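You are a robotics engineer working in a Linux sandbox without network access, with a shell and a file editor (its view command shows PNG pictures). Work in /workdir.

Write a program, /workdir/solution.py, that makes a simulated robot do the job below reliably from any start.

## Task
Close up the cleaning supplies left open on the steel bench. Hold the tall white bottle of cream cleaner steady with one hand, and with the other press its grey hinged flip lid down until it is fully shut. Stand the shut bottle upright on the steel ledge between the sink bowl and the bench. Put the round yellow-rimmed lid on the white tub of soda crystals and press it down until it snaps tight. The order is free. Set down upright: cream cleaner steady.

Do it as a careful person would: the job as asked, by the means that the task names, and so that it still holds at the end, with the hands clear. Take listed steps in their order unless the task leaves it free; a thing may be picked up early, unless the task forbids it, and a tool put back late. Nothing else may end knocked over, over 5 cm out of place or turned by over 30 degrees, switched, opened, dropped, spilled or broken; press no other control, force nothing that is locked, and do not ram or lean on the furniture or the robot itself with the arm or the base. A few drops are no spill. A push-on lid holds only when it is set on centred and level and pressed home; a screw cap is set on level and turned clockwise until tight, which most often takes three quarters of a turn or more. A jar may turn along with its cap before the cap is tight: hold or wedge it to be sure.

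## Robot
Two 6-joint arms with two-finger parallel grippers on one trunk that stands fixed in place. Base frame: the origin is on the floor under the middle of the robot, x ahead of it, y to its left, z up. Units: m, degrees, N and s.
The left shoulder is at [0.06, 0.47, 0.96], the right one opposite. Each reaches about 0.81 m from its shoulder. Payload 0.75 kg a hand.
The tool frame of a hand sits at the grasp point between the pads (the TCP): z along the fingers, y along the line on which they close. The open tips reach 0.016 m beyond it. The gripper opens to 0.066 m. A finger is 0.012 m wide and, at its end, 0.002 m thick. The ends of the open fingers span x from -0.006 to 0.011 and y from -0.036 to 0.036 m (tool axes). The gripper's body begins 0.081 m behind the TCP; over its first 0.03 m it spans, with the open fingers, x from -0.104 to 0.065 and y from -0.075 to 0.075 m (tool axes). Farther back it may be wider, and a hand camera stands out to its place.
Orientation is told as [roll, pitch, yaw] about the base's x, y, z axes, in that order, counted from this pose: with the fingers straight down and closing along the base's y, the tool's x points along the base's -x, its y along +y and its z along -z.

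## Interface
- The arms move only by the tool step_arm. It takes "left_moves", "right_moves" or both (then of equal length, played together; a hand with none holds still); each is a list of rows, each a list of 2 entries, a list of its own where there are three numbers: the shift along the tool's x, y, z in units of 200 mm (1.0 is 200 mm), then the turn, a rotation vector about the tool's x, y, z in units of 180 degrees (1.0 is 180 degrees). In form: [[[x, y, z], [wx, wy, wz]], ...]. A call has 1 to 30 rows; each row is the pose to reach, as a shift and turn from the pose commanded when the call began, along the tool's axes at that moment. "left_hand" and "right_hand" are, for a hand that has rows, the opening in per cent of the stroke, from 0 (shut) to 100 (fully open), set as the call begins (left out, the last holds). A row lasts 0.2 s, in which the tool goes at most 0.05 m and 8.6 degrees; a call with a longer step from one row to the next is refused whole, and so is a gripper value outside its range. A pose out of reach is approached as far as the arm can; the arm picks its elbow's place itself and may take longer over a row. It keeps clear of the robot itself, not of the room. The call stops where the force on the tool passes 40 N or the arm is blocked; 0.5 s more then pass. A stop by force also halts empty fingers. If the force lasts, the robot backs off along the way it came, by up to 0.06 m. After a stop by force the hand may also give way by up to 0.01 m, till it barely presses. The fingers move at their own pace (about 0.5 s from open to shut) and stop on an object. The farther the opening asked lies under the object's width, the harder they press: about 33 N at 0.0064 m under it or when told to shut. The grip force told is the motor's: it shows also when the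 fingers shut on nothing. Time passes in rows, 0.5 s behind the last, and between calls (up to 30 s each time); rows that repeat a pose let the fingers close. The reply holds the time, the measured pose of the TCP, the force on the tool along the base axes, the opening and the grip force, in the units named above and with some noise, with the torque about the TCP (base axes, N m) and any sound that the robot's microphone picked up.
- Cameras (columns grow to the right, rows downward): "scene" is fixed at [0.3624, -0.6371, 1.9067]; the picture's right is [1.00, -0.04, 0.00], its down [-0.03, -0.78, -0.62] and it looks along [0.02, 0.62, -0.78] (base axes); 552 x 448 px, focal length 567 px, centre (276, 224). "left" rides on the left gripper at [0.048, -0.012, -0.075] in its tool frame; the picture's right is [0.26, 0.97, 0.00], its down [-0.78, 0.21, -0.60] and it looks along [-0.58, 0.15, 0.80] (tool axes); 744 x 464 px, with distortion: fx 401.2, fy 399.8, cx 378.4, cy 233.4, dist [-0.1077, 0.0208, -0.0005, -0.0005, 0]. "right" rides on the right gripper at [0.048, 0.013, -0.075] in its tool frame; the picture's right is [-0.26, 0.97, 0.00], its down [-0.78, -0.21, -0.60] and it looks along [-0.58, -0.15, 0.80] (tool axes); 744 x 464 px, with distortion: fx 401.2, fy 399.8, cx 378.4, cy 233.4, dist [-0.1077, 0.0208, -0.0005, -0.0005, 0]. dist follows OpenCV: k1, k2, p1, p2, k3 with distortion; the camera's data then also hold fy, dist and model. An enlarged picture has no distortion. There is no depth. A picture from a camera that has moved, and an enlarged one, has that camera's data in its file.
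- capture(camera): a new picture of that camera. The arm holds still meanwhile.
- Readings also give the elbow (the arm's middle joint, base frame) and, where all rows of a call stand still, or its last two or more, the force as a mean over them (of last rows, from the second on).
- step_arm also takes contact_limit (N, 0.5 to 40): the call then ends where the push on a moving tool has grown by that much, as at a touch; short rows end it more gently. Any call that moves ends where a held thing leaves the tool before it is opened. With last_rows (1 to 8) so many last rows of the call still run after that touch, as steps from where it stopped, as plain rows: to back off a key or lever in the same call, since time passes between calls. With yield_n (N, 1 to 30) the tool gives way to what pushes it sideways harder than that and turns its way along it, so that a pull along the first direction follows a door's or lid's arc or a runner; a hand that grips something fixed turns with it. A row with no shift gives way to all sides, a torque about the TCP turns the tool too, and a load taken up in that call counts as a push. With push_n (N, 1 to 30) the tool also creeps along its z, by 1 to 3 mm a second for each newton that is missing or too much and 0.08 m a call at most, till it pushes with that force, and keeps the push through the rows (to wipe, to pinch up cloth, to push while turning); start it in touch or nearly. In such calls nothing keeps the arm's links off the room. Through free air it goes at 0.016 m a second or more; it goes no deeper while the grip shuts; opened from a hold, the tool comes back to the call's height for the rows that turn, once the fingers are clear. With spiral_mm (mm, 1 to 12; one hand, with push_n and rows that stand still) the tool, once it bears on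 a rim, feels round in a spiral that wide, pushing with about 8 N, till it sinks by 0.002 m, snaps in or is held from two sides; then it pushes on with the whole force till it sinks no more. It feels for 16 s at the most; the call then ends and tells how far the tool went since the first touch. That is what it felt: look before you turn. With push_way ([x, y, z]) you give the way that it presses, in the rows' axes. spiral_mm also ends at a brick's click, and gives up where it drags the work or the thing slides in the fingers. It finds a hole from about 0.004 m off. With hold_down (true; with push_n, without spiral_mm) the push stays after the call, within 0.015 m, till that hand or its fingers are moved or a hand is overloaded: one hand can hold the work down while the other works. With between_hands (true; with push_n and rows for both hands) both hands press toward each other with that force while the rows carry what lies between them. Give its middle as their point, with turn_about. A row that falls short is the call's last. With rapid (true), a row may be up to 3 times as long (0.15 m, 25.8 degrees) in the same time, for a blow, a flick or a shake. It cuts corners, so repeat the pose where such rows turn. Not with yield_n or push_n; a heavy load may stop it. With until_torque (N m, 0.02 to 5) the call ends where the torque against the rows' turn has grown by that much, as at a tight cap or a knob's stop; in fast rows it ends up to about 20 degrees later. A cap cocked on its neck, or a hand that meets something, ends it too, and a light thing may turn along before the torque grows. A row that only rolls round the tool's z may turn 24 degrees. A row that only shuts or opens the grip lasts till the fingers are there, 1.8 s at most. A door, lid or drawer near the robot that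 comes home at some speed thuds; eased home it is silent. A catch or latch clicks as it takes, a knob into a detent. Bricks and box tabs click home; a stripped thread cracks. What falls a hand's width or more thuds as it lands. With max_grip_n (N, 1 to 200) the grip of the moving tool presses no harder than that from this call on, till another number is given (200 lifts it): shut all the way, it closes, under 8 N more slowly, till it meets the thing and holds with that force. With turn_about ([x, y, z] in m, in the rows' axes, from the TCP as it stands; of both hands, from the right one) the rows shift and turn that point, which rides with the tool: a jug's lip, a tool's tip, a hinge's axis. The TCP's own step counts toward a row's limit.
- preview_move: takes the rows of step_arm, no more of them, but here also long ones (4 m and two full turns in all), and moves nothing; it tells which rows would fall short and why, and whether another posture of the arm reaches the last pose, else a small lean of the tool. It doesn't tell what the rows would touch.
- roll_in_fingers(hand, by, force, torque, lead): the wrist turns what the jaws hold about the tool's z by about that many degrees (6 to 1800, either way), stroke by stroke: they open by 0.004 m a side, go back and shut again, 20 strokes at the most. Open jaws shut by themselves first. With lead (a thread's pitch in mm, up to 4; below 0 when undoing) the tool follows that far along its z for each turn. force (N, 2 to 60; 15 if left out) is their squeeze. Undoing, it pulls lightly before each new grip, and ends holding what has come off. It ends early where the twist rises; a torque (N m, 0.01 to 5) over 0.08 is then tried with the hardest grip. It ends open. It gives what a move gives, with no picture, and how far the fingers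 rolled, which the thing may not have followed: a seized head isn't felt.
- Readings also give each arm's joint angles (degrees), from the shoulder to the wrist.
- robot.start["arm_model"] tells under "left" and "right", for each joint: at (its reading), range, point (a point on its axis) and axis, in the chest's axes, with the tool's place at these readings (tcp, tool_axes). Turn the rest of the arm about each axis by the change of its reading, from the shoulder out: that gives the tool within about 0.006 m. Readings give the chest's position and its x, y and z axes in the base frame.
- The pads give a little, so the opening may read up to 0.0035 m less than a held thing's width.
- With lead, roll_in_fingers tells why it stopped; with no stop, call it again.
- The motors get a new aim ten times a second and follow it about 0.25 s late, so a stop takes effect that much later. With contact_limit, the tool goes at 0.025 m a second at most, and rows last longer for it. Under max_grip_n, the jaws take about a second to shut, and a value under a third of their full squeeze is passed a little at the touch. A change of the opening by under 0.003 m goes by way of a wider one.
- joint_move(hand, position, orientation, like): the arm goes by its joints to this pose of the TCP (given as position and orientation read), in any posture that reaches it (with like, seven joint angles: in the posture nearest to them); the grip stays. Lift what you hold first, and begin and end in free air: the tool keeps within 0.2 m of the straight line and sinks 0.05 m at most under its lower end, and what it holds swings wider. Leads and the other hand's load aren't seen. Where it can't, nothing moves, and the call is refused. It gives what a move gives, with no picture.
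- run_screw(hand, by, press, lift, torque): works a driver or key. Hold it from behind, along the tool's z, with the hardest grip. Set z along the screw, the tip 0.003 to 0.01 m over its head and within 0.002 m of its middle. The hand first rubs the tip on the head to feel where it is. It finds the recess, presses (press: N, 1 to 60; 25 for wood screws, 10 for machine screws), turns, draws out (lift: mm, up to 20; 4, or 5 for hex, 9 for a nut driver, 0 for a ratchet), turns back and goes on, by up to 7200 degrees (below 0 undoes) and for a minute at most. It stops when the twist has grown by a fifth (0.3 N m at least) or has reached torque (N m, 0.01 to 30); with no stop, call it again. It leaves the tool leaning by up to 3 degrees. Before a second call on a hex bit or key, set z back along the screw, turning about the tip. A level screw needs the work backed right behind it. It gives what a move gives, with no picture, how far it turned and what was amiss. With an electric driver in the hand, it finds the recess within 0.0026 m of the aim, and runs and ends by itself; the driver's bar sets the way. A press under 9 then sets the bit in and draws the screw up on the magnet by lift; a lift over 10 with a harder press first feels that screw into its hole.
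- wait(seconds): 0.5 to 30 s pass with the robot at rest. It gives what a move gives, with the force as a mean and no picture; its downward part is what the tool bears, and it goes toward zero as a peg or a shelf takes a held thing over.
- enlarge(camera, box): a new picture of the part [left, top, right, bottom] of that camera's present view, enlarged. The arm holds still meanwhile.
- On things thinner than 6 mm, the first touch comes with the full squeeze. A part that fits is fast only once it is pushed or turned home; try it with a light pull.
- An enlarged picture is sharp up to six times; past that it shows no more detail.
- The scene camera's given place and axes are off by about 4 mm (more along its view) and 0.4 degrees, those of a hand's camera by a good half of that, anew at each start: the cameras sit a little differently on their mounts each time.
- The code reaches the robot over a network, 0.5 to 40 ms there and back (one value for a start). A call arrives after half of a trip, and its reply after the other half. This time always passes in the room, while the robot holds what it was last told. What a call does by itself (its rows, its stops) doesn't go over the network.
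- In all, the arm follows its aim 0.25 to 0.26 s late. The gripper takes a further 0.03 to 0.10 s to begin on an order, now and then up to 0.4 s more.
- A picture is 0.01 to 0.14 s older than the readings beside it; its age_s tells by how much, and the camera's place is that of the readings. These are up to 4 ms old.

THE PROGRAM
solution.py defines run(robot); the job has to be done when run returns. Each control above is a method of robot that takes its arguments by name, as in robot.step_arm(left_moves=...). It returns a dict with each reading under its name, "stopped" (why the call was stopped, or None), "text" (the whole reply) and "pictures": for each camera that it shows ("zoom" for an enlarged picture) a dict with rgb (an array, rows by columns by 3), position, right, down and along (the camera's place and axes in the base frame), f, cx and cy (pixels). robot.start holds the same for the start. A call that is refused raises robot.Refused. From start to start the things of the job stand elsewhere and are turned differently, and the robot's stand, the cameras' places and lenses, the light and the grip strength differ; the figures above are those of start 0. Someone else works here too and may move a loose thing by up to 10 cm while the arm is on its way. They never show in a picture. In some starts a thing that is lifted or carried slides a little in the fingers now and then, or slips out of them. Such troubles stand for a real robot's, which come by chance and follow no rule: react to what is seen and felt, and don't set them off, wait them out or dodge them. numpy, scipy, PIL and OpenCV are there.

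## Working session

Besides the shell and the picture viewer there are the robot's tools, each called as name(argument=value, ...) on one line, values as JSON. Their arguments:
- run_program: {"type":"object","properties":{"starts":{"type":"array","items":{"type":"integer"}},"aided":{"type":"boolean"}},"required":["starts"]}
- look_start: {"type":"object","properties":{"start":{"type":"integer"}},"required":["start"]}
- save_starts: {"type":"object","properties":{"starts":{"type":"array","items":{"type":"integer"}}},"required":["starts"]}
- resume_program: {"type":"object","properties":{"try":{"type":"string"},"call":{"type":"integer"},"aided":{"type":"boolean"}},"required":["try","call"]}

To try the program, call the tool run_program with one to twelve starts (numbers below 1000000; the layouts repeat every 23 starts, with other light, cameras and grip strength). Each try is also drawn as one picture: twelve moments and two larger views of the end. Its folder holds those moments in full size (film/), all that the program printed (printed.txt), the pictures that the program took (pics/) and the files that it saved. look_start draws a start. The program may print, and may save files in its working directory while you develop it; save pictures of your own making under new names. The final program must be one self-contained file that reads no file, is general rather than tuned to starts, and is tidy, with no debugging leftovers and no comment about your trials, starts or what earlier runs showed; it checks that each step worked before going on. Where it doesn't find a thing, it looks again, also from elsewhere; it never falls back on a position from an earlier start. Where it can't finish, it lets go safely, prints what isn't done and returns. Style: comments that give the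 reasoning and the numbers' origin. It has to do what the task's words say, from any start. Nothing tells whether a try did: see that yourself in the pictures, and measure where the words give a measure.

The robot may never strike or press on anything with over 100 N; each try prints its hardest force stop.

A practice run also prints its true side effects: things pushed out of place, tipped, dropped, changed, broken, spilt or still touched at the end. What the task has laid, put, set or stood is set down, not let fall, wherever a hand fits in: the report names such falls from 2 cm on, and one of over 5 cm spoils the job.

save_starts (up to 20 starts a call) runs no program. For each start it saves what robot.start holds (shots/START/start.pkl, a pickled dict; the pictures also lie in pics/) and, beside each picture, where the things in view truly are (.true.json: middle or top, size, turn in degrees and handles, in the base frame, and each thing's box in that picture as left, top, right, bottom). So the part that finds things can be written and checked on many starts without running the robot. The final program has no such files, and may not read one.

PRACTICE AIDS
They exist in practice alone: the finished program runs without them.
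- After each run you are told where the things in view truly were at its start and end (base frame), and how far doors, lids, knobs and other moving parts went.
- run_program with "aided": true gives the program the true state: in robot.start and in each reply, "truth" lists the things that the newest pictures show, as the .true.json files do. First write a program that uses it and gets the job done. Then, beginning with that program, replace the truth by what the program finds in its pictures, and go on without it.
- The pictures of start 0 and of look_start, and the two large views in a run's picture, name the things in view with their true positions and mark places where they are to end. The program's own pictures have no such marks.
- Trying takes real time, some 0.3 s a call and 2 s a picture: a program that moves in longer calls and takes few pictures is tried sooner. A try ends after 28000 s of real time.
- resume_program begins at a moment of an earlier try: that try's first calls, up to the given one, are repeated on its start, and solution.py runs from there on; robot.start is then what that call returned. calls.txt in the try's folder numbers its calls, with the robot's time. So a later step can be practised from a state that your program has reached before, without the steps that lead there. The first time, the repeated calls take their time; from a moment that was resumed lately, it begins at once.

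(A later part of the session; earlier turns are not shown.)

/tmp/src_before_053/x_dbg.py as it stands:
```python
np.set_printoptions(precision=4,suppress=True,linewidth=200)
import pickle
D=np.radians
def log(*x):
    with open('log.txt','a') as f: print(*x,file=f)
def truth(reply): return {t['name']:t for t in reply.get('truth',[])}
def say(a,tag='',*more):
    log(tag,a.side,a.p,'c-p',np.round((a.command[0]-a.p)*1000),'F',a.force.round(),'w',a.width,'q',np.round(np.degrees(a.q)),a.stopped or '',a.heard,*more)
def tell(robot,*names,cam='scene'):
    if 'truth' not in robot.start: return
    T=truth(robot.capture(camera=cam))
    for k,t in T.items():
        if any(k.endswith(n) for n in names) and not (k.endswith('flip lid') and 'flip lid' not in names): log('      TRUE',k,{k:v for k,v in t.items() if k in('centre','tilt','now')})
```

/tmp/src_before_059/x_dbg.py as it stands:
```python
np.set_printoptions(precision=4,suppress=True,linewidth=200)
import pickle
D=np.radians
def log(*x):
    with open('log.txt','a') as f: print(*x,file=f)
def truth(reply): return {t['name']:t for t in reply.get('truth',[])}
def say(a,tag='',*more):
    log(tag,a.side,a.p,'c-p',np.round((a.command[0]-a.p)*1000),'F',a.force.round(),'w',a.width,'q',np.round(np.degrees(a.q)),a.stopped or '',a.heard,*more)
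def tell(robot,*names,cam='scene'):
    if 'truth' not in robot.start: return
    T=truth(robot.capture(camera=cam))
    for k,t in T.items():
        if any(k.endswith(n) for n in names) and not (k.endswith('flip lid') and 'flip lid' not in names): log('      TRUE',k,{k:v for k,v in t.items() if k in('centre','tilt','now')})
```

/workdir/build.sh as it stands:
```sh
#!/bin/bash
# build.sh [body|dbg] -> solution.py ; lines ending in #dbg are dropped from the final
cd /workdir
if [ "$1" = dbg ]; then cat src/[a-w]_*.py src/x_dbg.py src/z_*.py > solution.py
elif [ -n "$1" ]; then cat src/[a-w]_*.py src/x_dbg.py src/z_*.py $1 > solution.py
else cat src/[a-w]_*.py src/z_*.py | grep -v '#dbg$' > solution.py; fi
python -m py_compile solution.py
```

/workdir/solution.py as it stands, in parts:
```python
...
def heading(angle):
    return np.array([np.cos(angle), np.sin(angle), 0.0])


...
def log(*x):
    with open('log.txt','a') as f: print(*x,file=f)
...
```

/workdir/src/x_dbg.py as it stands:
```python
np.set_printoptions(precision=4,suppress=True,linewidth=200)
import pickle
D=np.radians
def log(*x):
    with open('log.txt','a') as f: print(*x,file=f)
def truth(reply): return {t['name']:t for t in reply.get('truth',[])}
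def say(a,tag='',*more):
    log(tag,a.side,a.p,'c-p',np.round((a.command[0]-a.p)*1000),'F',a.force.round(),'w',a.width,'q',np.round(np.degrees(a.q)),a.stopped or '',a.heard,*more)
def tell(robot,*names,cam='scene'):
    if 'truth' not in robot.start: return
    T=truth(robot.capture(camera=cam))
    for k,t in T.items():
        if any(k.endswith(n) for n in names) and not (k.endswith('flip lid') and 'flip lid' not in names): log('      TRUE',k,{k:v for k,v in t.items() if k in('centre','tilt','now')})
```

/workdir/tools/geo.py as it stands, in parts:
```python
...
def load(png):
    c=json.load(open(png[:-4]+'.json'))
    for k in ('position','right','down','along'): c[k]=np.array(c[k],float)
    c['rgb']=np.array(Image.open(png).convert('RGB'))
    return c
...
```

View /workdir/runs/059_start134/film.png

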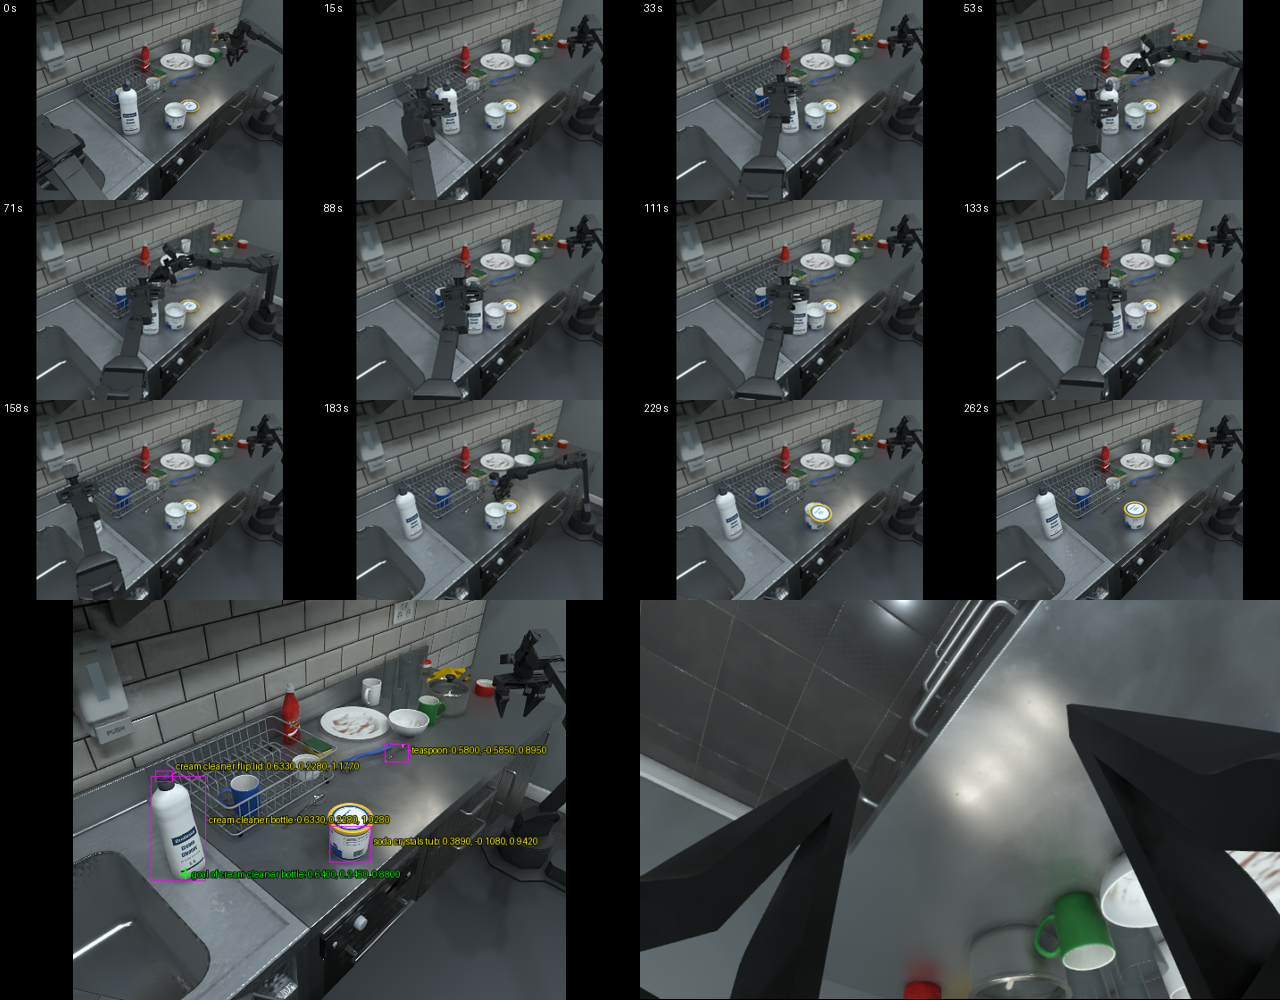

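```bash
cd /workdir && cat src/e_cap.py; grep -h TROUBLE runs/05[5-9]_*/log.txt runs/04[2-9]_*/log.txt | cut -c1-110 | sort | uniq -c | sort -rn
```

```text
# ---------------------------------------------------------------- the bottle's cap in pictures

# Measured in close pictures. The "collar" is the grey ring under the flip lid; the bottle's place
# is told by the collar's middle.
COLLAR_RADIUS = 0.0165
COLLAR_HEIGHT = 0.020
COLLAR_OVER_FOOT = 0.275
HINGE = (0.015, 0.0121)                             # out from the axis, up from the collar's middle
CUP_RADII = (0.0124, 0.0111)                        # the flip lid at its rim and at its top
CUP_SPAN = (0.0025, 0.0128)                         # their heights over the hinge, when shut


def cap_tones(view, blur):
    """Brightness and blueness, both as logarithms. The cap is about 0.17 bluer than white."""
    soft = np.log(cv2.GaussianBlur(view.rgb, (0, 0), blur) + 6)
    return np.dstack([soft.mean(2), soft[..., 2] - soft[..., 0]])


def spot_collars(view, height, farthest):
    """Rough places where a hand camera sees a bluish grey block on a white shoulder, best first."""
    tones = cap_tones(view, 1.5)
    rays = unit(view.rays(np.mgrid[8:view.size[0]:4, 8:view.size[1]:4].reshape(2, -1).T))
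    places = (view.eye + rays * np.geomspace(0.07, farthest, 24)[:, None, None]).reshape(-1, 3)
    distance = np.linalg.norm(places - view.eye, axis=1, keepdims=True)
    # The camera's height may be told wrong by 0.025 m and its tilt by 0.13 rad.
    possible = np.abs(places[:, 2] - height) < 0.025 + 0.13 * distance[:, 0]
    places, distance = places[possible], distance[possible]
    across = unit(np.cross(UP, places - view.eye))
    slack = 2.5 * distance / view.focal[0]          # keeps the probes clear of the blurred edges

    def tone(spots):
        return sample(tones, view.pixels([places + x * across + z * UP for x, z in spots]))

    inner, outer, low = 0.0155 - slack, 0.0195 + slack, -0.013 - slack
    collar = tone([(-inner, -0.006), (0, -0.006), (inner, -0.006), (-inner, 0.005), (inner, 0.005)])
    shoulder = tone([(-0.015, low), (0, low - 0.002), (0.015, low), (-0.02, -0.03), (0, -0.03), (0.02, -0.03)])
    beside = tone([(-outer, -0.003), (-outer, 0.005), (outer, -0.003), (outer, 0.005)])
    blue = np.median(collar[..., 1], axis=0)
    score = (np.clip(shoulder[..., 0].min(0) - collar[..., 0].max(0), -1, 0.8)
             + np.clip((collar[..., 1].min(0) - beside[..., 1]) / 0.15, -1, 1).mean(0)
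             - np.abs(blue - shoulder[..., 1].mean(0) - 0.17) / 0.3 - np.ptp(collar[..., 1], axis=0) / 0.3)
    # The flip lid's black inside over the grey nozzle looks alike, but for being darker.
    white = np.percentile(tones[::4, ::4, 0], 99.5)
    score -= np.maximum(white - 0.5 - np.median(shoulder[..., 0], axis=0), 0) / 0.4
    score -= np.maximum(white - 1.8 - collar[..., 0].min(0), 0) / 0.4
    for _ in range(4):
        if score.max(initial=0) < 0.75:             # the cap scores 1 and more, a fingertip 0.6
            return
        best = score.argmax()
        log("  spot", round(score[best], 2), places[best])  #dbg
        yield places[best]
        score[np.linalg.norm(places - places[best], axis=1) < 0.15 * distance[best]] = 0


def collar_outline(eye, middle, lean, flare):
    """Points along five edges, with the way out of each: the collar's two sides, the two sides
    of the white shoulder under it (which widens by `flare` a unit of height), its lower edge."""
    across = unit(np.cross(UP, middle - eye))
    up = unit(UP + lean * across)
    across = unit(np.cross(up, middle - eye))
    front = np.cross(up, across)
    behind = np.arcsin(COLLAR_RADIUS / max(np.linalg.norm((middle - eye)[:2]), 0.03))
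    foot = middle - COLLAR_HEIGHT / 2 * up
    sides = [s * np.cos(behind) * across + np.sin(behind) * front for s in (-1, 1)]
    steps = np.linspace(0, 1, 12)[:, None]
    over, under, arc = 0.002 + 0.014 * steps, 0.001 + 0.004 * steps, 2.2 * steps - 1.1
    edges = ([foot + over * up + COLLAR_RADIUS * side for side in sides]
             + [foot - under * up + (COLLAR_RADIUS - 0.0005 + flare * under) * side for side in sides]
             + [foot + COLLAR_RADIUS * (np.sin(arc) * across + np.cos(arc) * front)])
    return np.array(edges), np.array([-across, across, -across, across, -up])[:, None]


def collar_match(view, tones, points, outward):
    """On how many of its five edges an outline parts grey from white, or either from the room."""
    clear = 0.0004 + 2 * np.linalg.norm(points[4, 6] - view.eye) / view.focal[0]
    inner, outer = (sample(tones, view.pixels(points + s * clear * outward)) for s in (-1, 1))
    grey, step = np.median(inner[4], axis=0), outer - inner
    sides = np.hypot(step[:2, :, 0] / 0.3, step[:2, :, 1] / 0.1) * (np.abs(inner[:2, :, 1] - grey[1]) < 0.09)
    shoulders = -step[2:4, :, 0] / 0.3 * (inner[2:4, :, 0] > grey[0] + 0.3)
    return np.clip(np.concatenate([sides, shoulders, step[4:, :, 0] / 0.6]), 0, 1).mean(1).sum()


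def fit_collar(view, tones, middle):
    """Fits the outline to the edges near a rough place: its match, the collar's middle and its axis."""
    def outline(x):
        return collar_outline(view.eye, middle + x[:3] / 1000, x[3] / 100, 0.8 + x[4] / 10)

    pose = np.zeros(5)
    for stage, reach in enumerate((0.007, 0.007, 0.007, 0.004, 0.002)):
        points, outward = outline(pose)
        offsets = np.linspace(-reach, reach, 81)
        pixels = view.pixels(points + offsets[:, None, None, None] * outward)
        pitch = np.linalg.norm(pixels[1] - pixels[0], axis=-1).mean()
        tone = ndimage.gaussian_filter1d(sample(tones, pixels), 1.5 / pitch, axis=0, order=1) * 4 / pitch
        slope = ndimage.gaussian_filter1d(sample(view.rgb, pixels), 1 / pitch, axis=0, order=1) / pitch
        # Outward, it gets less blue at the sides, darker at the shoulder, brighter at the lower edge.
        likely = np.concatenate([-tone[:, :2, :, 1] / 0.1, -tone[:, 2:4, :, 0] / 0.4, tone[:, 4:, :, 0] / 0.5], 1)
        strength = np.sqrt(np.linalg.norm(slope, axis=-1)) * np.clip(likely, 0.05, 1)
        for side in (0, 1) if stage else ():
            # The tap may stand right behind a side: a true side has the white shoulder under it.
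            under = points[side, 0] - 0.0035 * UP + (offsets[:, None] - 0.001) * outward[side]
            light = np.minimum.accumulate(sample(tones, view.pixels(under))[:, 0])
            strength[:, side] *= np.clip(1 + (light - light[0]) / 0.5, 0.1, 1)[:, None]
        shared = ndimage.maximum_filter1d(strength.mean(2), 7, axis=0)     # by the other points of an edge
        strength *= 0.5 + 0.5 * shared[..., None] / (strength.max() + 1e-6)
        found = np.take_along_axis(pixels, strength.argmax(0)[None, ..., None], 0)[0]
        good = (strength.max(0) > 0.3) & view.inside(found, 3)
        out = unit(pixels[-1] - pixels[0])
        weight = good * np.array([1, 1, 0.6, 0.6, 1])[:, None] * (stage > 0 or np.array([1, 1, 0, 0, 1])[:, None])

        def miss(x):
            return np.sum((view.pixels(outline(x)[0]) - found) * out, -1)

        pose = least_squares(lambda x: np.r_[(miss(x) * weight).ravel(), 0.02 * x[:3], 0.1 * x[3], 0.3 * x[4]],
                             pose, loss="cauchy").x
    fitting = np.sum(good & (np.abs(miss(pose)) < 1.5), 1)
    whole = (fitting[:2] + fitting[2:4]).min() >= 7 and fitting[:2].max() >= 6 and fitting[4] >= 6
    match = whole * collar_match(view, tones, *outline(pose))
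    middle = middle + pose[:3] / 1000
    return match, middle, unit(UP + pose[3] / 100 * unit(np.cross(UP, middle - view.eye)))


def find_collar(view, height, farthest, expected=None):
    """The collar's middle and its axis, or None. A fit may catch on what lies behind the cap, so
    it is begun from several places, till one matches nearly all round."""
    places, best = spot_collars(view, height, farthest), 2.9        # other things match on two edges or so
    if expected is not None:
        across = unit(np.cross(UP, expected - view.eye))
        steps = ((0, 0), (-0.007, 0), (0.007, 0), (0, -0.008), (0, 0.008), (-0.013, 0), (0.013, 0))
        places, best = itertools.chain((expected + x * across + z * UP for x, z in steps), places), 2.6
    tones, found = cap_tones(view, 0.8), None
    for place in places:
        match, *collar = fit_collar(view, tones, place)
        if match > best:
            best, found = match, collar
        if match > 4.3:
            break
    log("  match", round(best, 2))  #dbg
    return found


def flip_lid_points(middle, up, hinge, angle):
    """The flip lid's rim, its top edge and its thumb tab, with the hinge at that bearing."""
    back = levelled(up) @ heading(hinge)
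    side = np.cross(up, back)
    ahead = -np.cos(angle) * back + np.sin(angle) * up
    normal = np.sin(angle) * back + np.cos(angle) * up
    centre = middle + HINGE[0] * back + HINGE[1] * up + HINGE[0] * ahead
    around = np.linspace(0, 2 * np.pi, 20, endpoint=False)[:, None]
    spokes = np.cos(around) * ahead + np.sin(around) * side
    rim, top = (centre + r * spokes + n * normal for r, n in zip(CUP_RADII, CUP_SPAN))
    tab = np.array([centre + a * ahead + s * side + n * normal
                    for a in (0.011, 0.016) for s in (-0.004, 0.004) for n in (0.0085, 0.011)])
    return rim, top, tab


def flip_lid_scores(view, middle, up, hinges, angles):
    """How well each hinge bearing and opening angle explains the cap-coloured pixels (about 0..1)."""
    tones = cap_tones(view, 1.0)
    across = unit(np.cross(up, middle - view.eye))
    # A patch of 70 by 50 mm over the collar, drawn at three pixels a millimetre.
    grid = np.mgrid[0:150, 0:210] / 3000
    patch = sample(tones, view.pixels(middle + (grid[1, ..., None] - 0.035) * across + grid[0, ..., None] * up))
    ahead = np.cross(across, up)

    def covered(points):
        rays = points - view.eye
        flat = view.eye + rays * (((middle - view.eye) @ ahead) / (rays @ ahead))[:, None] - middle
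        corners = (np.stack([flat @ across + 0.035, flat @ up], 1) * 3000 * 16).astype(np.int32)
        return cv2.fillConvexPoly(np.zeros((150, 210), np.uint8), cv2.convexHull(corners), 1, shift=4) > 0

    around = np.linspace(0, 2 * np.pi, 24)
    fixed = covered(np.concatenate([ring(middle + z * up, COLLAR_RADIUS, around, up) for z in (-0.01, 0.01)]))
    light, blue = np.median(patch[:12, 70:140], axis=(0, 1))
    for radius, top in ((0.0105, 0.013), (0.0043, 0.021)):                # the step and the nozzle
        fixed |= covered(np.concatenate([ring(middle + z * up, radius, around, up) for z in (0, top)]))
    dark = np.clip((light - 0.55 - patch[..., 0]) / 0.3, -1, 1) * ~fixed
    capped = np.clip((patch[..., 1] - blue + 0.085) / 0.05, -1, 1) * ~fixed
    scores = np.zeros((len(hinges), len(angles)))
    for i, hinge in enumerate(hinges):
        for j, angle in enumerate(angles):
            rim, top, tab = flip_lid_points(middle, up, hinge, angle)
            cup = covered(np.concatenate([rim, top]))
            scores[i, j] = capped[cup | covered(tab)].sum()
            if (top - rim).mean(0) @ (view.eye - rim.mean(0)) < 0:         # the dark inside shows
                inside = covered(rim.mean(0) + 0.85 * (rim - rim.mean(0)))
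                scores[i, j] += (np.maximum(capped, dark) - capped + 0.5 * dark)[inside].sum()
    return scores / 4000


     22 TROUBLE close_bottle: Trouble('the bottle slipped out of the fingers')
      8 TROUBLE close_tub: Trouble("the tub's lid is not to be seen on the bench")
      8 TROUBLE close_bottle: Trouble('the flip lid has come open again')
      6 TROUBLE close_tub: Trouble('forced')
      5 TROUBLE close_bottle: Trouble("the left camera does not see the bottle's cap")
      4 TROUBLE close_tub: Trouble('the tub is no longer to be seen')
      3 TROUBLE close_bottle: Trouble('the bottle is not where it was')
      2 TROUBLE close_tub: Trouble('more nudges at the lid would push the tub out of its place')
      1 TROUBLE close_tub: Trouble('the lid does not lie on the tub')
      1 TROUBLE close_bottle: Trouble('the left arm cannot reach [ 0.54  -0.147  1.205]')
      1 TROUBLE close_bottle: Trouble('the bottle met something: stopped in row 5 (left hand): the force on the tool p
      1 TROUBLE close_bottle: Trouble('the bottle met something: stopped in row 3 (left hand): the force on the tool p
      1 TROUBLE close_bottle: Trouble('no standing bottle is to be seen')
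```

```bash
cd /workdir && ./build.sh && python tools/unused.py; awk 'length>120 {print FILENAME": "FNR": "length}' solution.py; wc solution.py; grep -n -i "dbg\|log(\|say(\|tell(\|truth\|open(\|start [0-9]\|run [0-9]\|trial" solution.py | head -20; python -m pyflakes solution.py 2>&1 | head
```

```text
long lines [] lines 1601
 1601 10728 80896 solution.py
343:    light = cv2.GaussianBlur(np.log(view.rgb.mean(2) + 8), (0, 0), 0.8)
495:    soft = np.log(cv2.GaussianBlur(view.rgb, (0, 0), blur) + 6)
684:    soft = np.log(cv2.GaussianBlur(view.rgb, (0, 0), max(0.5, 0.4 * step / pixel)) + 8)
728:    light = np.log(cv2.GaussianBlur(view.rgb.mean(2), (0, 0), 0.6) + 8)
762:    light = sample(np.log(cv2.GaussianBlur(view.rgb.mean(2), (0, 0), 0.6) + 8), pixels)
python3.13: No module named pyflakes
```

```bash
cd /workdir && cat tools/moved.py; for n in 047 048 056 057 058 059; do python tools/moved.py $n; done | cut -c1-170
```

```text
import sys,glob,re,numpy as np
sys.path.insert(0,'/workdir/tools')
from geo import truth
num=lambda l:np.array([float(x) for x in re.search(r'\[([^\]]*)\]',l)[1].replace(',',' ').split()])
for pat in sys.argv[1:]:
  for d in sorted(glob.glob(f'/workdir/runs/{pat}_*'),key=lambda d:int(d.split('start')[1])):
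    s=int(d.split('start')[1]); T=truth(s%23); L=open(d+'/log.txt').read().splitlines()
    b=np.array(T['cream cleaner bottle']['centre']); out=[]
    g=[l for l in L if l.startswith('grip left')]
    db=np.linalg.norm((num(g[0])-b)[:2]) if g else np.nan
    lids=[num(l) for l in L if l.startswith('  lid')]
    tl=[v for k,v in T.items() if k=='lid']
    dl=np.linalg.norm((lids[0]-tl[0]['centre'])[:2]) if tl and lids else np.nan
    d2=np.linalg.norm((lids[1]-lids[0])[:2]) if len(lids)>1 else np.nan
    tb=[num(l) for l in L if l.startswith('tub') and 'array' in l]
    dt=np.linalg.norm((tb[0]-T['soda crystals tub']['centre'])[:2]) if tb else np.nan
    if max(np.nan_to_num([db,dl,d2,dt]))>.03: print(d.split('/')[-1],np.round(1000*np.array([db,dl,d2,dt])))
```

```bash
cd /workdir && cat > /tmp/body_shift.py <<'EOF'


_rng=[None]
def _shift(lo=0.07,hi=0.1,angle=None):
    a=_rng[0].uniform(0,2*np.pi) if angle is None else angle
    return _rng[0].uniform(lo,hi)*heading(a)
_count={}
def _first(k,n=1):
    _count[k]=_count.get(k,0)+1
    return _count[k]==n
_sb=search_bottle
def search_bottle(left):
    c=_sb(left)
    if _first('b'):
        s=_shift(); log('SHIFT bottle',s); c=c+s
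    return c
_hv=hover_over_lid
def hover_over_lid(arm,lid,*a,**k):
    if _first('h'):
        s=_shift(); log('SHIFT lid hover',s); lid=lid+s
    return _hv(arm,lid,*a,**k)
_pl=pinch_lid
def pinch_lid(arm,lid,bench):
    if _first('p'):
        s=_shift(angle=_rng[0].choice([-1,1])*np.pi/2); log('SHIFT lid pinch',s); lid=lid+s
    return _pl(arm,lid,bench)
_ll=lay_lid_on_tub
def lay_lid_on_tub(arm,watch,level):
    if _first('t'):
        s=_shift(); log('SHIFT tub',s); watch.tub=watch.tub+s
    return _ll(arm,watch,level)
_run=run
def run(robot):
    _count.clear()
    _rng[0]=np.random.default_rng(int(np.asarray(robot.start['pictures']['scene']['rgb']).sum())%100000)
    _run(robot)
EOF
./build.sh /tmp/body_shift.py
```

```text
(no output)
```

run_program(starts=[0,3,5,8,11,14,17,20])

```text
start 0: the program ran to its end; ended at 206 s after 140 calls; force stops 0; side effects: none; picture: runs/060_start0/film.png
truly, at the start (base frame, m): cream cleaner bottle middle [0.472, -0.05, 1.036], turned -175.0 degrees; cream cleaner flip lid middle [0.48, -0.059, 1.193], turned to 50.0 degrees (shut 0.0, open 165.0); sink ledge top [0.69, 0.245, 0.88], turned -90.0 degrees; soda crystals tub middle [0.53, -0.15, 0.942], turned -90.0 degrees; lid middle [0.47, -0.28, 0.893], turned -90.0 degrees; teaspoon middle [0.63, -0.585, 0.895], turned -88.0 degrees
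truly, at the end (base frame, m): cream cleaner bottle middle [0.68, 0.238, 1.028], turned -134.0 degrees; cream cleaner flip lid middle [0.68, 0.238, 1.177], turned to -0.0 degrees (shut 0.0, open 165.0); soda crystals tub middle [0.535, -0.147, 0.942], turned -90.0 degrees; folding stool middle [0.099, 0.662, 0.518], turned -90.0 degrees
truly, parts that move: cream cleaner flip lid turns from 0 (shut) to 165 (open) degrees: 50 at the start, -0 to 50 on the way, -0 at the end; dish soap dispenser push pad slides from 0 (shut) to 12 (open) mm: -0 at the start, -0 to -0 on the way, -0 at the end; tap lever turns from 0 (shut) to 38 (open) degrees: 0 at the start, 0 to 0 on the way, 0 at the end; tap spout turns from -55 (shut) to 55 (open) degrees: 0 at the start, 0 to 0 on the way, 0 at the end; spray trigger turns from 0 (shut) to 20 (open) degrees: -0 at the start, -0 to -0 on the way, -0 at the end; glasswasher start button slides from 0 (shut) to 2 (open) mm: -0 at the start, -0 to -0 on the way, -0 at the end; top drawer slides from 0 (shut) to 420 (open) mm: 0 at the start, 0 to 0 on the way, 0 at the end; glasswasher program dial turns from 0 (shut) to 240 (open) degrees: 0 at the start, 0 to 0 on the way, 0 at the end
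close_tub: the tub's lid is not where it was
All done.

start 3: the program ran to its end; ended at 171 s after 128 calls; force stops 0; side effects: none; picture: runs/060_start3/film.png
truly, at the start (base frame, m): cream cleaner bottle middle [0.416, 0.089, 1.036], turned -179.0 degrees; cream cleaner flip lid middle [0.424, 0.079, 1.193], turned to 50.0 degrees (shut 0.0, open 165.0); sink ledge top [0.59, 0.295, 0.88], turned -90.0 degrees; soda crystals tub middle [0.37, -0.062, 0.942], turned -161.0 degrees; teaspoon middle [0.53, -0.535, 0.895], turned -88.0 degrees; lid middle [0.37, -0.23, 0.893], turned -90.0 degrees; dish brush middle [0.578, -0.43, 0.908], turned 86.0 degrees; cereal bowl middle [0.585, -0.68, 0.922], turned -90.0 degrees
truly, at the end (base frame, m): cream cleaner bottle middle [0.589, 0.276, 1.028], turned -151.0 degrees; cream cleaner flip lid middle [0.589, 0.276, 1.177], turned to -0.0 degrees (shut 0.0, open 165.0); soda crystals tub middle [0.37, -0.062, 0.942], turned -161.0 degrees; lid middle [0.256, -0.228, 0.893], turned -92.0 degrees
truly, parts that move: cream cleaner flip lid turns from 0 (shut) to 165 (open) degrees: 50 at the start, -0 to 50 on the way, -0 at the end; dish soap dispenser push pad slides from 0 (shut) to 12 (open) mm: -0 at the start, -0 to -0 on the way, -0 at the end; spray trigger turns from 0 (shut) to 20 (open) degrees: -0 at the start, -0 to -0 on the way, -0 at the end; tap lever turns from 0 (shut) to 38 (open) degrees: 0 at the start, 0 to 0 on the way, 0 at the end; tap spout turns from -55 (shut) to 55 (open) degrees: 0 at the start, 0 to 0 on the way, 0 at the end
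close_tub: the tub's lid is not where it was
park_right: the right arm was stopped: out of reach
close_tub: the right arm was stopped: out of reach
park_right: the right arm was stopped: out of reach
close_tub: the right arm was stopped: out of reach
park_right: the right arm was stopped: out of reach
close_tub: the right arm was stopped: out of reach
park_right: the right arm was stopped: out of reach
close_tub: the right arm was stopped: out of reach
park_right: the right arm was stopped: out of reach
park_right: the right arm was stopped: out of reach
park_right: the right arm was stopped: out of reach
Not done: the tub is not closed

start 5: the program ran to its end; ended at 217 s after 149 calls; force stops 0; side effects: none; picture: runs/060_start5/film.png
truly, at the start (base frame, m): cream cleaner bottle middle [0.396, 0.068, 1.036], turned -71.0 degrees; cream cleaner flip lid middle [0.403, 0.078, 1.193], turned to 50.0 degrees (shut 0.0, open 165.0); sink ledge top [0.69, 0.295, 0.88], turned -90.0 degrees; soda crystals tub middle [0.413, -0.092, 0.942], turned -5.0 degrees; lid middle [0.47, -0.23, 0.893], turned -90.0 degrees; teaspoon middle [0.63, -0.535, 0.895], turned -88.0 degrees
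truly, at the end (base frame, m): cream cleaner bottle middle [0.681, 0.289, 1.028], turned -37.0 degrees; cream cleaner flip lid middle [0.681, 0.288, 1.177], turned to -0.0 degrees (shut 0.0, open 165.0); soda crystals tub middle [0.352, -0.189, 0.942], turned 47.0 degrees
truly, parts that move: cream cleaner flip lid turns from 0 (shut) to 165 (open) degrees: 50 at the start, -0 to 50 on the way, -0 at the end; dish soap dispenser push pad slides from 0 (shut) to 12 (open) mm: -0 at the start, -0 to -0 on the way, -0 at the end; spray trigger turns from 0 (shut) to 20 (open) degrees: -0 at the start, -0 to -0 on the way, -0 at the end; tap spout turns from -55 (shut) to 55 (open) degrees: 0 at the start, 0 to 0 on the way, 0 at the end; glasswasher program dial turns from 0 (shut) to 240 (open) degrees: 0 at the start, 0 to 0 on the way, 0 at the end; glasswasher start button slides from 0 (shut) to 2 (open) mm: -0 at the start, -0 to -0 on the way, -0 at the end; top drawer slides from 0 (shut) to 420 (open) mm: 0 at the start, 0 to 0 on the way, 0 at the end
close_tub: the tub's lid is not where it was
All done.

start 8: the program ran to its end; ended at 237 s after 164 calls; force stops 0; side effects: none; picture: runs/060_start8/film.png
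truly, at the start (base frame, m): cream cleaner bottle middle [0.526, 0.044, 1.036], turned -58.0 degrees; cream cleaner flip lid middle [0.53, 0.056, 1.193], turned to 50.0 degrees (shut 0.0, open 165.0); sink ledge top [0.69, 0.245, 0.88], turned -90.0 degrees; soda crystals tub middle [0.464, -0.12, 0.942], turned 132.0 degrees; lid middle [0.47, -0.28, 0.893], turned -90.0 degrees; teaspoon middle [0.63, -0.585, 0.895], turned -88.0 degrees
truly, at the end (base frame, m): cream cleaner bottle middle [0.678, 0.237, 1.028], turned -35.0 degrees; cream cleaner flip lid middle [0.678, 0.237, 1.177], turned to -0.0 degrees (shut 0.0, open 165.0); soda crystals tub middle [0.465, -0.118, 0.942], turned 132.0 degrees
truly, parts that move: cream cleaner flip lid turns from 0 (shut) to 165 (open) degrees: 50 at the start, -0 to 50 on the way, -0 at the end; dish soap dispenser push pad slides from 0 (shut) to 12 (open) mm: -0 at the start, -0 to -0 on the way, -0 at the end; spray trigger turns from 0 (shut) to 20 (open) degrees: -0 at the start, -0 to -0 on the way, -0 at the end; tap spout turns from -55 (shut) to 55 (open) degrees: 0 at the start, 0 to 0 on the way, 0 at the end; glasswasher start button slides from 0 (shut) to 2 (open) mm: -0 at the start, -0 to -0 on the way, -0 at the end; top drawer slides from 0 (shut) to 420 (open) mm: 0 at the start, 0 to 0 on the way, 0 at the end; glasswasher program dial turns from 0 (shut) to 240 (open) degrees: 0 at the start, 0 to 0 on the way, 0 at the end
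close_tub: the tub's lid is not where it was
All done.

start 11: the program ran to its end; ended at 205 s after 136 calls; force stops 0; side effects: none; picture: runs/060_start11/film.png
truly, at the start (base frame, m): cream cleaner bottle middle [0.401, 0.042, 1.036], turned -23.0 degrees; cream cleaner flip lid middle [0.398, 0.054, 1.193], turned to 50.0 degrees (shut 0.0, open 165.0); sink ledge top [0.69, 0.195, 0.88], turned -90.0 degrees; soda crystals tub middle [0.46, -0.155, 0.942], turned -79.0 degrees; lid middle [0.47, -0.33, 0.893], turned -90.0 degrees
truly, at the end (base frame, m): cream cleaner bottle middle [0.69, 0.203, 1.028], turned -2.0 degrees; cream cleaner flip lid middle [0.69, 0.203, 1.177], turned to -0.0 degrees (shut 0.0, open 165.0); soda crystals tub middle [0.464, -0.154, 0.942], turned -78.0 degrees
truly, parts that move: cream cleaner flip lid turns from 0 (shut) to 165 (open) degrees: 50 at the start, -0 to 50 on the way, -0 at the end; dish soap dispenser push pad slides from 0 (shut) to 12 (open) mm: -0 at the start, -0 to -0 on the way, -0 at the end; spray trigger turns from 0 (shut) to 20 (open) degrees: -0 at the start, -0 to -0 on the way, -0 at the end; tap spout turns from -55 (shut) to 55 (open) degrees: 0 at the start, 0 to 0 on the way, 0 at the end; glasswasher program dial turns from 0 (shut) to 240 (open) degrees: 0 at the start, 0 to 0 on the way, 0 at the end; glasswasher start button slides from 0 (shut) to 2 (open) mm: -0 at the start, -0 to -0 on the way, -0 at the end; top drawer slides from 0 (shut) to 420 (open) mm: 0 at the start, 0 to 0 on the way, 0 at the end; glasswasher power button slides from 0 (shut) to 2 (open) mm: -0 at the start, -0 to -0 on the way, -0 at the end
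close_tub: the tub's lid is not where it was
All done.

start 14: the program ran to its end; ended at 238 s after 165 calls; force stops 0; side effects: none; picture: runs/060_start14/film.png
truly, at the start (base frame, m): cream cleaner bottle middle [0.348, 0.087, 1.036], turned 91.0 degrees; cream cleaner flip lid middle [0.338, 0.079, 1.193], turned to 50.0 degrees (shut 0.0, open 165.0); sink ledge top [0.64, 0.245, 0.88], turned -90.0 degrees; soda crystals tub middle [0.471, -0.056, 0.942], turned -77.0 degrees; lid middle [0.42, -0.28, 0.893], turned -90.0 degrees; teaspoon middle [0.58, -0.585, 0.895], turned -88.0 degrees; dish brush middle [0.628, -0.48, 0.908], turned 86.0 degrees
truly, at the end (base frame, m): cream cleaner bottle middle [0.631, 0.26, 1.028], turned 127.0 degrees; cream cleaner flip lid middle [0.631, 0.26, 1.177], turned to -0.0 degrees (shut 0.0, open 165.0); sink ledge top [0.64, 0.245, 0.88], turned -90.0 degrees; soda crystals tub middle [0.471, -0.055, 0.942], turned -77.0 degrees; folding stool middle [0.049, 0.662, 0.518], turned -90.0 degrees
truly, parts that move: cream cleaner flip lid turns from 0 (shut) to 165 (open) degrees: 50 at the start, -0 to 50 on the way, -0 at the end; dish soap dispenser push pad slides from 0 (shut) to 12 (open) mm: -0 at the start, -0 to -0 on the way, -0 at the end; spray trigger turns from 0 (shut) to 20 (open) degrees: -0 at the start, -0 to -0 on the way, -0 at the end; tap spout turns from -55 (shut) to 55 (open) degrees: 0 at the start, 0 to 0 on the way, 0 at the end; tap lever turns from 0 (shut) to 38 (open) degrees: 0 at the start, 0 to 0 on the way, 0 at the end; glasswasher power button slides from 0 (shut) to 2 (open) mm: -0 at the start, -0 to -0 on the way, -0 at the end
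close_tub: the tub's lid is not where it was
close_tub: the tub is no longer to be seen
All done.

start 17: the program ran to its end; ended at 230 s after 171 calls; force stops 1, the hardest at 40 N; side effects: none; picture: runs/060_start17/film.png
truly, at the start (base frame, m): cream cleaner bottle middle [0.432, -0.069, 1.036], turned 80.0 degrees; cream cleaner flip lid middle [0.421, -0.075, 1.193], turned to 50.0 degrees (shut 0.0, open 165.0); sink ledge top [0.69, 0.195, 0.88], turned -90.0 degrees; soda crystals tub middle [0.471, -0.201, 0.942], turned 88.0 degrees; lid middle [0.47, -0.33, 0.893], turned -90.0 degrees
truly, at the end (base frame, m): cream cleaner bottle middle [0.675, 0.18, 1.028], turned 111.0 degrees; cream cleaner flip lid middle [0.675, 0.18, 1.177], turned to -0.0 degrees (shut 0.0, open 165.0); soda crystals tub middle [0.475, -0.2, 0.942], turned 89.0 degrees; folding stool middle [0.099, 0.612, 0.518], turned -90.0 degrees
truly, parts that move: cream cleaner flip lid turns from 0 (shut) to 165 (open) degrees: 50 at the start, -0 to 50 on the way, -0 at the end; dish soap dispenser push pad slides from 0 (shut) to 12 (open) mm: -0 at the start, -0 to -0 on the way, -0 at the end; spray trigger turns from 0 (shut) to 20 (open) degrees: -0 at the start, -0 to -0 on the way, -0 at the end; tap lever turns from 0 (shut) to 38 (open) degrees: 0 at the start, 0 to 0 on the way, 0 at the end; tap spout turns from -55 (shut) to 55 (open) degrees: 0 at the start, 0 to 0 on the way, 0 at the end; glasswasher start button slides from 0 (shut) to 2 (open) mm: -0 at the start, -0 to -0 on the way, -0 at the end; glasswasher program dial turns from 0 (shut) to 240 (open) degrees: 0 at the start, 0 to 0 on the way, 0 at the end
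close_bottle: the bottle slipped out of the fingers
close_tub: the tub's lid is not where it was
All done.

start 20: the program ran to its end; ended at 207 s after 144 calls; force stops 0; side effects: none; picture: runs/060_start20/film.png
truly, at the start (base frame, m): cream cleaner bottle middle [0.375, -0.027, 1.036], turned -87.0 degrees; cream cleaner flip lid middle [0.384, -0.019, 1.193], turned to 50.0 degrees (shut 0.0, open 165.0); sink ledge top [0.64, 0.295, 0.88], turned -90.0 degrees; soda crystals tub middle [0.48, -0.08, 0.942], turned -87.0 degrees; lid middle [0.42, -0.23, 0.893], turned -90.0 degrees; teaspoon middle [0.58, -0.535, 0.895], turned -88.0 degrees; dish brush middle [0.628, -0.43, 0.908], turned 86.0 degrees
truly, at the end (base frame, m): cream cleaner bottle middle [0.63, 0.273, 1.028], turned -47.0 degrees; cream cleaner flip lid middle [0.63, 0.273, 1.177], turned to -0.0 degrees (shut 0.0, open 165.0); sink ledge top [0.64, 0.295, 0.88], turned -90.0 degrees; soda crystals tub middle [0.482, -0.078, 0.942], turned -87.0 degrees; teaspoon middle [0.58, -0.535, 0.895], turned -88.0 degrees
truly, parts that move: cream cleaner flip lid turns from 0 (shut) to 165 (open) degrees: 50 at the start, -0 to 50 on the way, -0 at the end; dish soap dispenser push pad slides from 0 (shut) to 12 (open) mm: -0 at the start, -0 to -0 on the way, -0 at the end; spray trigger turns from 0 (shut) to 20 (open) degrees: -0 at the start, -0 to -0 on the way, -0 at the end; tap lever turns from 0 (shut) to 38 (open) degrees: 0 at the start, 0 to 0 on the way, 0 at the end; tap spout turns from -55 (shut) to 55 (open) degrees: 0 at the start, 0 to 0 on the way, 0 at the end; top drawer slides from 0 (shut) to 420 (open) mm: 0 at the start,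 0 to 0 on the way, 0 at the end; glasswasher start button slides from 0 (shut) to 2 (open) mm: -0 at the start, -0 to -0 on the way, -0 at the end; glasswasher program dial turns from 0 (shut) to 240 (open) degrees: 0 at the start, 0 to 0 on the way, 0 at the end
close_tub: the tub's lid is not where it was
All done.
```

```bash
cd /workdir && sed -n '/^stands/,$p' runs/060_start3/log.txt | cut -c1-420 | head -50; echo; tail -30 runs/060_start3/calls.txt | cut -c1-200
```

```text
stands [ 0.  0. -9.] [-0.0034 -0.0104  0.9999] True
tub 0.86 (array([ 0.3728, -0.0673,  0.9935]), array([-0.0066, -0.0003,  1.    ]))
  lid [ 0.3651 -0.223   0.8945] [-0.8 -3.2] 172
edges [0.232] [0.5935]
inset 133
SHIFT lid hover [-0.0722 -0.0149  0.    ]
  lid [ 0.3637 -0.22    0.8957] [ 0.4 -2.3] 205
  lid [ 0.3655 -0.2232  0.8965] [-0.1 -2.3] 222
shoved right [ 0.3143 -0.2235  0.91  ] c-p [-0.  2. 10.] F [10. 10. -1.] w 0.0396 q [ 50.  -0. 122. -14.  47.  59.]  heard: click [-110.   -0.   -0.]
  lid [ 0.2526 -0.2251  0.8949] [-0.4 -3.3] 189
edges [0.23] [0.4499]
inset 21
SHIFT lid pinch [ 0.     -0.0768  0.    ]
  lid [ 0.2482 -0.2315  0.8881] [4.  0.5] 226
TROUBLE close_tub: Trouble("the tub's lid is not where it was")
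!! ['right hand out of reach, approached as far as the arm can: row 2 (row 2: joint 5 at its end (1 is at the shoulder); short by 0.026 m and 0.0 degrees)']
TROUBLE park_right: Trouble('the right arm was stopped: out of reach')
!! ['right hand out of reach, approached as far as the arm can: row 2 (row 2: joint 5 at its end (1 is at the shoulder); short by 0.011 m and 4.0 degrees)']
TROUBLE close_tub: Trouble('the right arm was stopped: out of reach')
!! ['right hand out of reach, approached as far as the arm can: row 1 (row 1: joint 5 at its end (1 is at the shoulder); short by 0.022 m and 2.0 degrees)']
TROUBLE park_right: Trouble('the right arm was stopped: out of reach')
!! ['right hand out of reach, approached as far as the arm can: row 2 (row 2: joint 5 at its end (1 is at the shoulder); short by 0.007 m and 2.0 degrees)']
TROUBLE close_tub: Trouble('the right arm was stopped: out of reach')
!! ['right hand out of reach, approached as far as the arm can: row 1 (row 1: joint 5 at its end (1 is at the shoulder); short by 0.023 m and 2.0 degrees)']
TROUBLE park_right: Trouble('the right arm was stopped: out of reach')
!! ['right hand out of reach, approached as far as the arm can: row 2 (row 2: joint 5 at its end (1 is at the shoulder); short by 0.011 m and 4.0 degrees)']
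TROUBLE close_tub: Trouble('the right arm was stopped: out of reach')
!! ['right hand out of reach, approached as far as the arm can: row 1 (row 1: joint 5 at its end (1 is at the shoulder); short by 0.023 m and 2.0 degrees)']
TROUBLE park_right: Trouble('the right arm was stopped: out of reach')
!! ['right hand out of reach, approached as far as the arm can: row 2 (row 2: joint 5 at its end (1 is at the shoulder); short by 0.01 m and 5.0 degrees)']
TROUBLE close_tub: Trouble('the right arm was stopped: out of reach')
!! ['right hand out of reach, approached as far as the arm can: row 1 (row 1: joint 5 at its end (1 is at the shoulder); short by 0.024 m and 2.0 degrees)']
TROUBLE park_right: Trouble('the right arm was stopped: out of reach')
!! ['right hand out of reach, approached as far as the arm can: row 1 (row 1: joint 5 at its end (1 is at the shoulder); short by 0.023 m and 1.0 degrees)']
TROUBLE park_right: Trouble('the right arm was stopped: out of reach')
!! ['right hand out of reach, approached as far as the arm can: row 1 (row 1: joint 5 at its end (1 is at the shoulder); short by 0.023 m and 2.0 degrees)']
TROUBLE park_right: Trouble('the right arm was stopped: out of reach')

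99 142.1 s step_arm
100 144.2 s step_arm
101 144.2 s capture
102 149.1 s step_arm
103 150.9 s step_arm
104 150.9 s capture
105 153.1 s step_arm
106 154.0 s step_arm
107 154.8 s joint_move
108 155.7 s step_arm
109 156.5 s joint_move
110 157.2 s step_arm
111 157.9 s joint_move
112 158.9 s step_arm
113 159.6 s joint_move
114 160.3 s step_arm
115 161.1 s joint_move
116 162.0 s step_arm
117 162.8 s joint_move
118 163.5 s step_arm
119 164.2 s joint_move
120 165.2 s step_arm
121 165.9 s joint_move
122 166.7 s step_arm
123 167.4 s joint_move
124 168.1 s step_arm
125 168.8 s joint_move
126 169.6 s step_arm
127 170.3 s joint_move
128 171.0 s step_arm
```

```bash
cd /workdir && sed -n '/^stands/,$p' runs/060_start5/log.txt | cut -c1-220 | head -70
```

```text
stands [ -6. -20.  -5.] [-0.0446 -0.1365  0.9896] True
tub 0.93 (array([ 0.4163, -0.0855,  0.9922]), array([0.0015, 0.0017, 1.    ]))
  lid [ 0.4667 -0.2305  0.8976] [ 1.3 -3.2] 240
edges [0.336] [0.3419]
inset 131
SHIFT lid hover [-0.0333  0.079   0.    ]
  lid [ 0.464  -0.2325  0.8952] [ 2.  -2.9] 210
  lid [ 0.4718 -0.24    0.8953] [ 1.4 -3.4] 183
shoved right [ 0.4328 -0.2434  0.9323] c-p [ -9.   3. -11.] F [17.  3. 21.] w 0.0401 q [ 34.   8. 107.  -9.  47.  40.]  heard: click [-108.   -0.   -0.]
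  lid [ 0.5663 -0.2977  0.8978] [ 1.4 -3.2] 240
edges [0.332] [0.4615]
inset 230
  lid [ 0.5684 -0.2975  0.8959] [ 0.6 -3.6] 240
shoved right [ 0.4192 -0.3011  0.9071] c-p [-1.  4.  9.] F [12.  3.  0.] w 0.0398 q [ 27.   5. 116.  -6.  44.  32.]  heard: click [-207.   -0.   -0.]
  lid [ 0.3537 -0.3012  0.8975] [ 1.3 -3.2] 240
edges [0.334] [0.2482]
inset 18
SHIFT lid pinch [0.     0.0757 0.    ]
  lid [ 0.3549 -0.322   0.8884] [ 2.3 -1.5] 101
TROUBLE close_tub: Trouble("the tub's lid is not where it was")
  sight 0.02 0.13 [-3.  1.]
  sight 0.13 0.44 [-67. -96.]
  sight 0.02 0.76 [-67. -96.]
  watch: lid (array([  13.3, -110.7,  -96.4]), array([0.1, 0.2]), 98)
tub 0.97 (array([ 0.3488, -0.1824,  0.992 ]), array([0.0016, 0.0048, 1.    ]))
  lid [ 0.354  -0.3009  0.8973] [ 1.2 -3.2] 240
edges [0.338] [0.2395]
inset 16
  lid [ 0.3517 -0.3215  0.8902] [ 2.5 -1.1] 218
  lid [ 0.3522 -0.3219  0.8908] [ 2.4 -1. ] 177
at rim right [ 0.3036 -0.3005  0.8919] c-p [1. 0. 7.] F [  1.   9. -10.] w 0.0359 q [ 74.  13. 144. -78.  73.  66.]  heard: click [-0.7  0.5 -1.3]
pinched right [ 0.3042 -0.3001  0.8948] c-p [ 1. -0.  4.] F [ 1.  7. -3.] w 0.012 q [ 74.  13. 144. -79.  73.  66.]  heard: click
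SHIFT tub [0.0394 0.0705 0.    ]
lifted right [ 0.3741 -0.3257  1.0505] c-p [ 1. -0. 12.] F [-0.  1. -8.] w 0.0057 q [ 59.  -6. 139. -95.  80.  43.]  heard: click
  sight 0.02 0.22 [-15. -14.]
  sight 0.13 0.51 [-32. -70.]
  sight 0.02 0.66 [-33. -70.]
  watch: lid (array([ 3.2, 91.6, 56. ]), array([ 9. , -1.2]), 224)
  sight 0.02 0.75 [ 1. -1.]
  watch: lid (array([-27.2,  22.3,  58.2]), array([ 9.1, -1.4]), 224)
  sight 0.02 0.75 [ 1. -1.]
  watch: lid (array([-27.5,  21.7,  58.2]), array([ 9.1, -1.4]), 224)
  gap 48.6 miss [-0.9 16.9  0. ] bite 22.4
  sight 0.02 0.77 [ 1. -1.]
  watch: lid (array([-26.8,   5.8,  35.7]), array([ 9.3, -1.2]), 224)
  gap 26.0 miss [-0.3  1.1  0. ] bite 22.4
  sight 0.02 0.73 [ 1. -1.]
  watch: lid (array([-26.7,   4.8,  24.7]), array([ 9.4, -1.2]), 224)
  gap 15.0 miss [-0.1  0.   0. ] bite 22.4
laid right [ 0.2756 -0.1877  1.0041] c-p [ 1. -0. -1.] F [0. 3. 7.] w 0.0058 q [ 87.  12. 127. -83.  92.  49.]  heard: click
opened right [ 0.2754 -0.1885  1.0002] c-p [1. 0. 3.] F [-1.  5.  2.] w 0.066 q [ 87.  12. 127. -83.  92.  49.]  heard: click
  sight 0.02 0.68 [ 1. -1.]
  watch: lid (array([-29.1,   5.5,   5. ]), array([-8. ,  1.6]), 240)
  lid [ 0.3157 -0.1846  0.9958] [-5.   0.1] 232
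shoved right [ 0.2831 -0.177   0.9971] c-p [5. 2. 6.] F [-9. -9. -2.] w 0.0302 q [ 68.  -2. 110. -31.  68.  89.]  heard: click [36. -7. -0.]
  watch: lid (array([ 1.3, -1.7,  2.7]), array([ 0.1, -0.3]), 240)
  lid [ 0.3486 -0.1883  1.0002] [ 1.9 -3. ] 233
press right [ 0.3526 -0.1873  1.0184] c-p [  0.   0. -10.] F [ 1.  2. 23.] w 0.0001 q [ 42.  -1. 100.   4.  64.  -3.]  heard: clickheard: snap
  watch: lid (array([ 1.2, -1.4,  1.4]), array([ 0. , -0.2]), 240)
```

```bash
cd /workdir && python - <<'EOF'
import pickle,numpy as np
s=pickle.load(open('shots/0/start.pkl','rb'))
for side in ('left','right'):
    m=s['arm_model'][side]
    js=m['joints'] if isinstance(m,dict) and 'joints' in m else m
    print(side, js if not isinstance(js,list) else [(j.get('at'),j.get('range')) for j in js])
EOF
grep -l "out of reach" runs/*/log.txt | tr '\n' ' '; cat runs/060_start3/calls.txt | sed -n 100,110p
```

```text
left {'at': [-0.13, -19.28, 0.0, 90.76, 0.03, 108.92, -0.17], 'range': [[-175.0, 175.0], [-104.0, 70.0], [0.0, 0.0], [2.0, 178.0], [-175.0, 175.0], [-105.0, 126.0], [-175.0, 175.0]], 'point': [[0.06, 0.47, -0.048], [0.06, 0.47, 0.0], [0.06, 0.47, 0.0], [0.0171, 0.4699, 0.3028], [0.2068, 0.4703, 0.3664], [0.3016, 0.4706, 0.3981], [0.3009, 0.4705, 0.2934]], 'axis': [[0.0, 0.0, -1.0], [-0.0023, 1.0, 0.0], [0.0, 0.0, 0.0], [-0.0023, 1.0, 0.0], [-0.9482, -0.0022, -0.3176], [-0.0021, 1.0, -0.0005], [0.0069, 0.0005, 1.0]], 'slides': [False, False, False, False, False, False, False], 'tcp': [0.3003, 0.4704, 0.1984], 'tool_axes': [[-1.0, 0.0, 0.0061], [0.0, 1.0, -0.0005], [-0.0061, -0.0005, -1.0]]}
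right {'at': [-0.02, -19.3, 0.0, 90.72, 0.17, 108.87, 0.13], 'range': [[-175.0, 175.0], [-104.0, 70.0], [0.0, 0.0], [2.0, 178.0], [-175.0, 175.0], [-105.0, 126.0], [-175.0, 175.0]], 'point': [[0.06, -0.47, -0.0481], [0.06, -0.47, 0.0], [0.06, -0.47, 0.0], [0.0171, -0.47, 0.3028], [0.2066, -0.47, 0.3665], [0.3014, -0.4701, 0.3984], [0.3009, -0.4698, 0.2936]], 'axis': [[0.0, 0.0, 1.0], [0.0003, 1.0, 0.0], [0.0, 0.0, 0.0], [0.0003, 1.0, 0.0], [0.9479, -0.0003, 0.3186], [-0.0006, 1.0, 0.0028], [-0.0051, 0.0028, -1.0]], 'slides': [False, False, False, False, False, False, False], 'tcp': [0.3005, -0.4695, 0.1987], 'tool_axes': [[-1.0, 0.0025, 0.0044], [0.0025, 1.0, 0.0027], [-0.0043, 0.0028, -1.0]]}
runs/060_start3/log.txt 100 144.2 s step_arm
101 144.2 s capture
102 149.1 s step_arm
103 150.9 s step_arm
104 150.9 s capture
105 153.1 s step_arm
106 154.0 s step_arm
107 154.8 s joint_move
108 155.7 s step_arm
109 156.5 s joint_move
110 157.2 s step_arm
```

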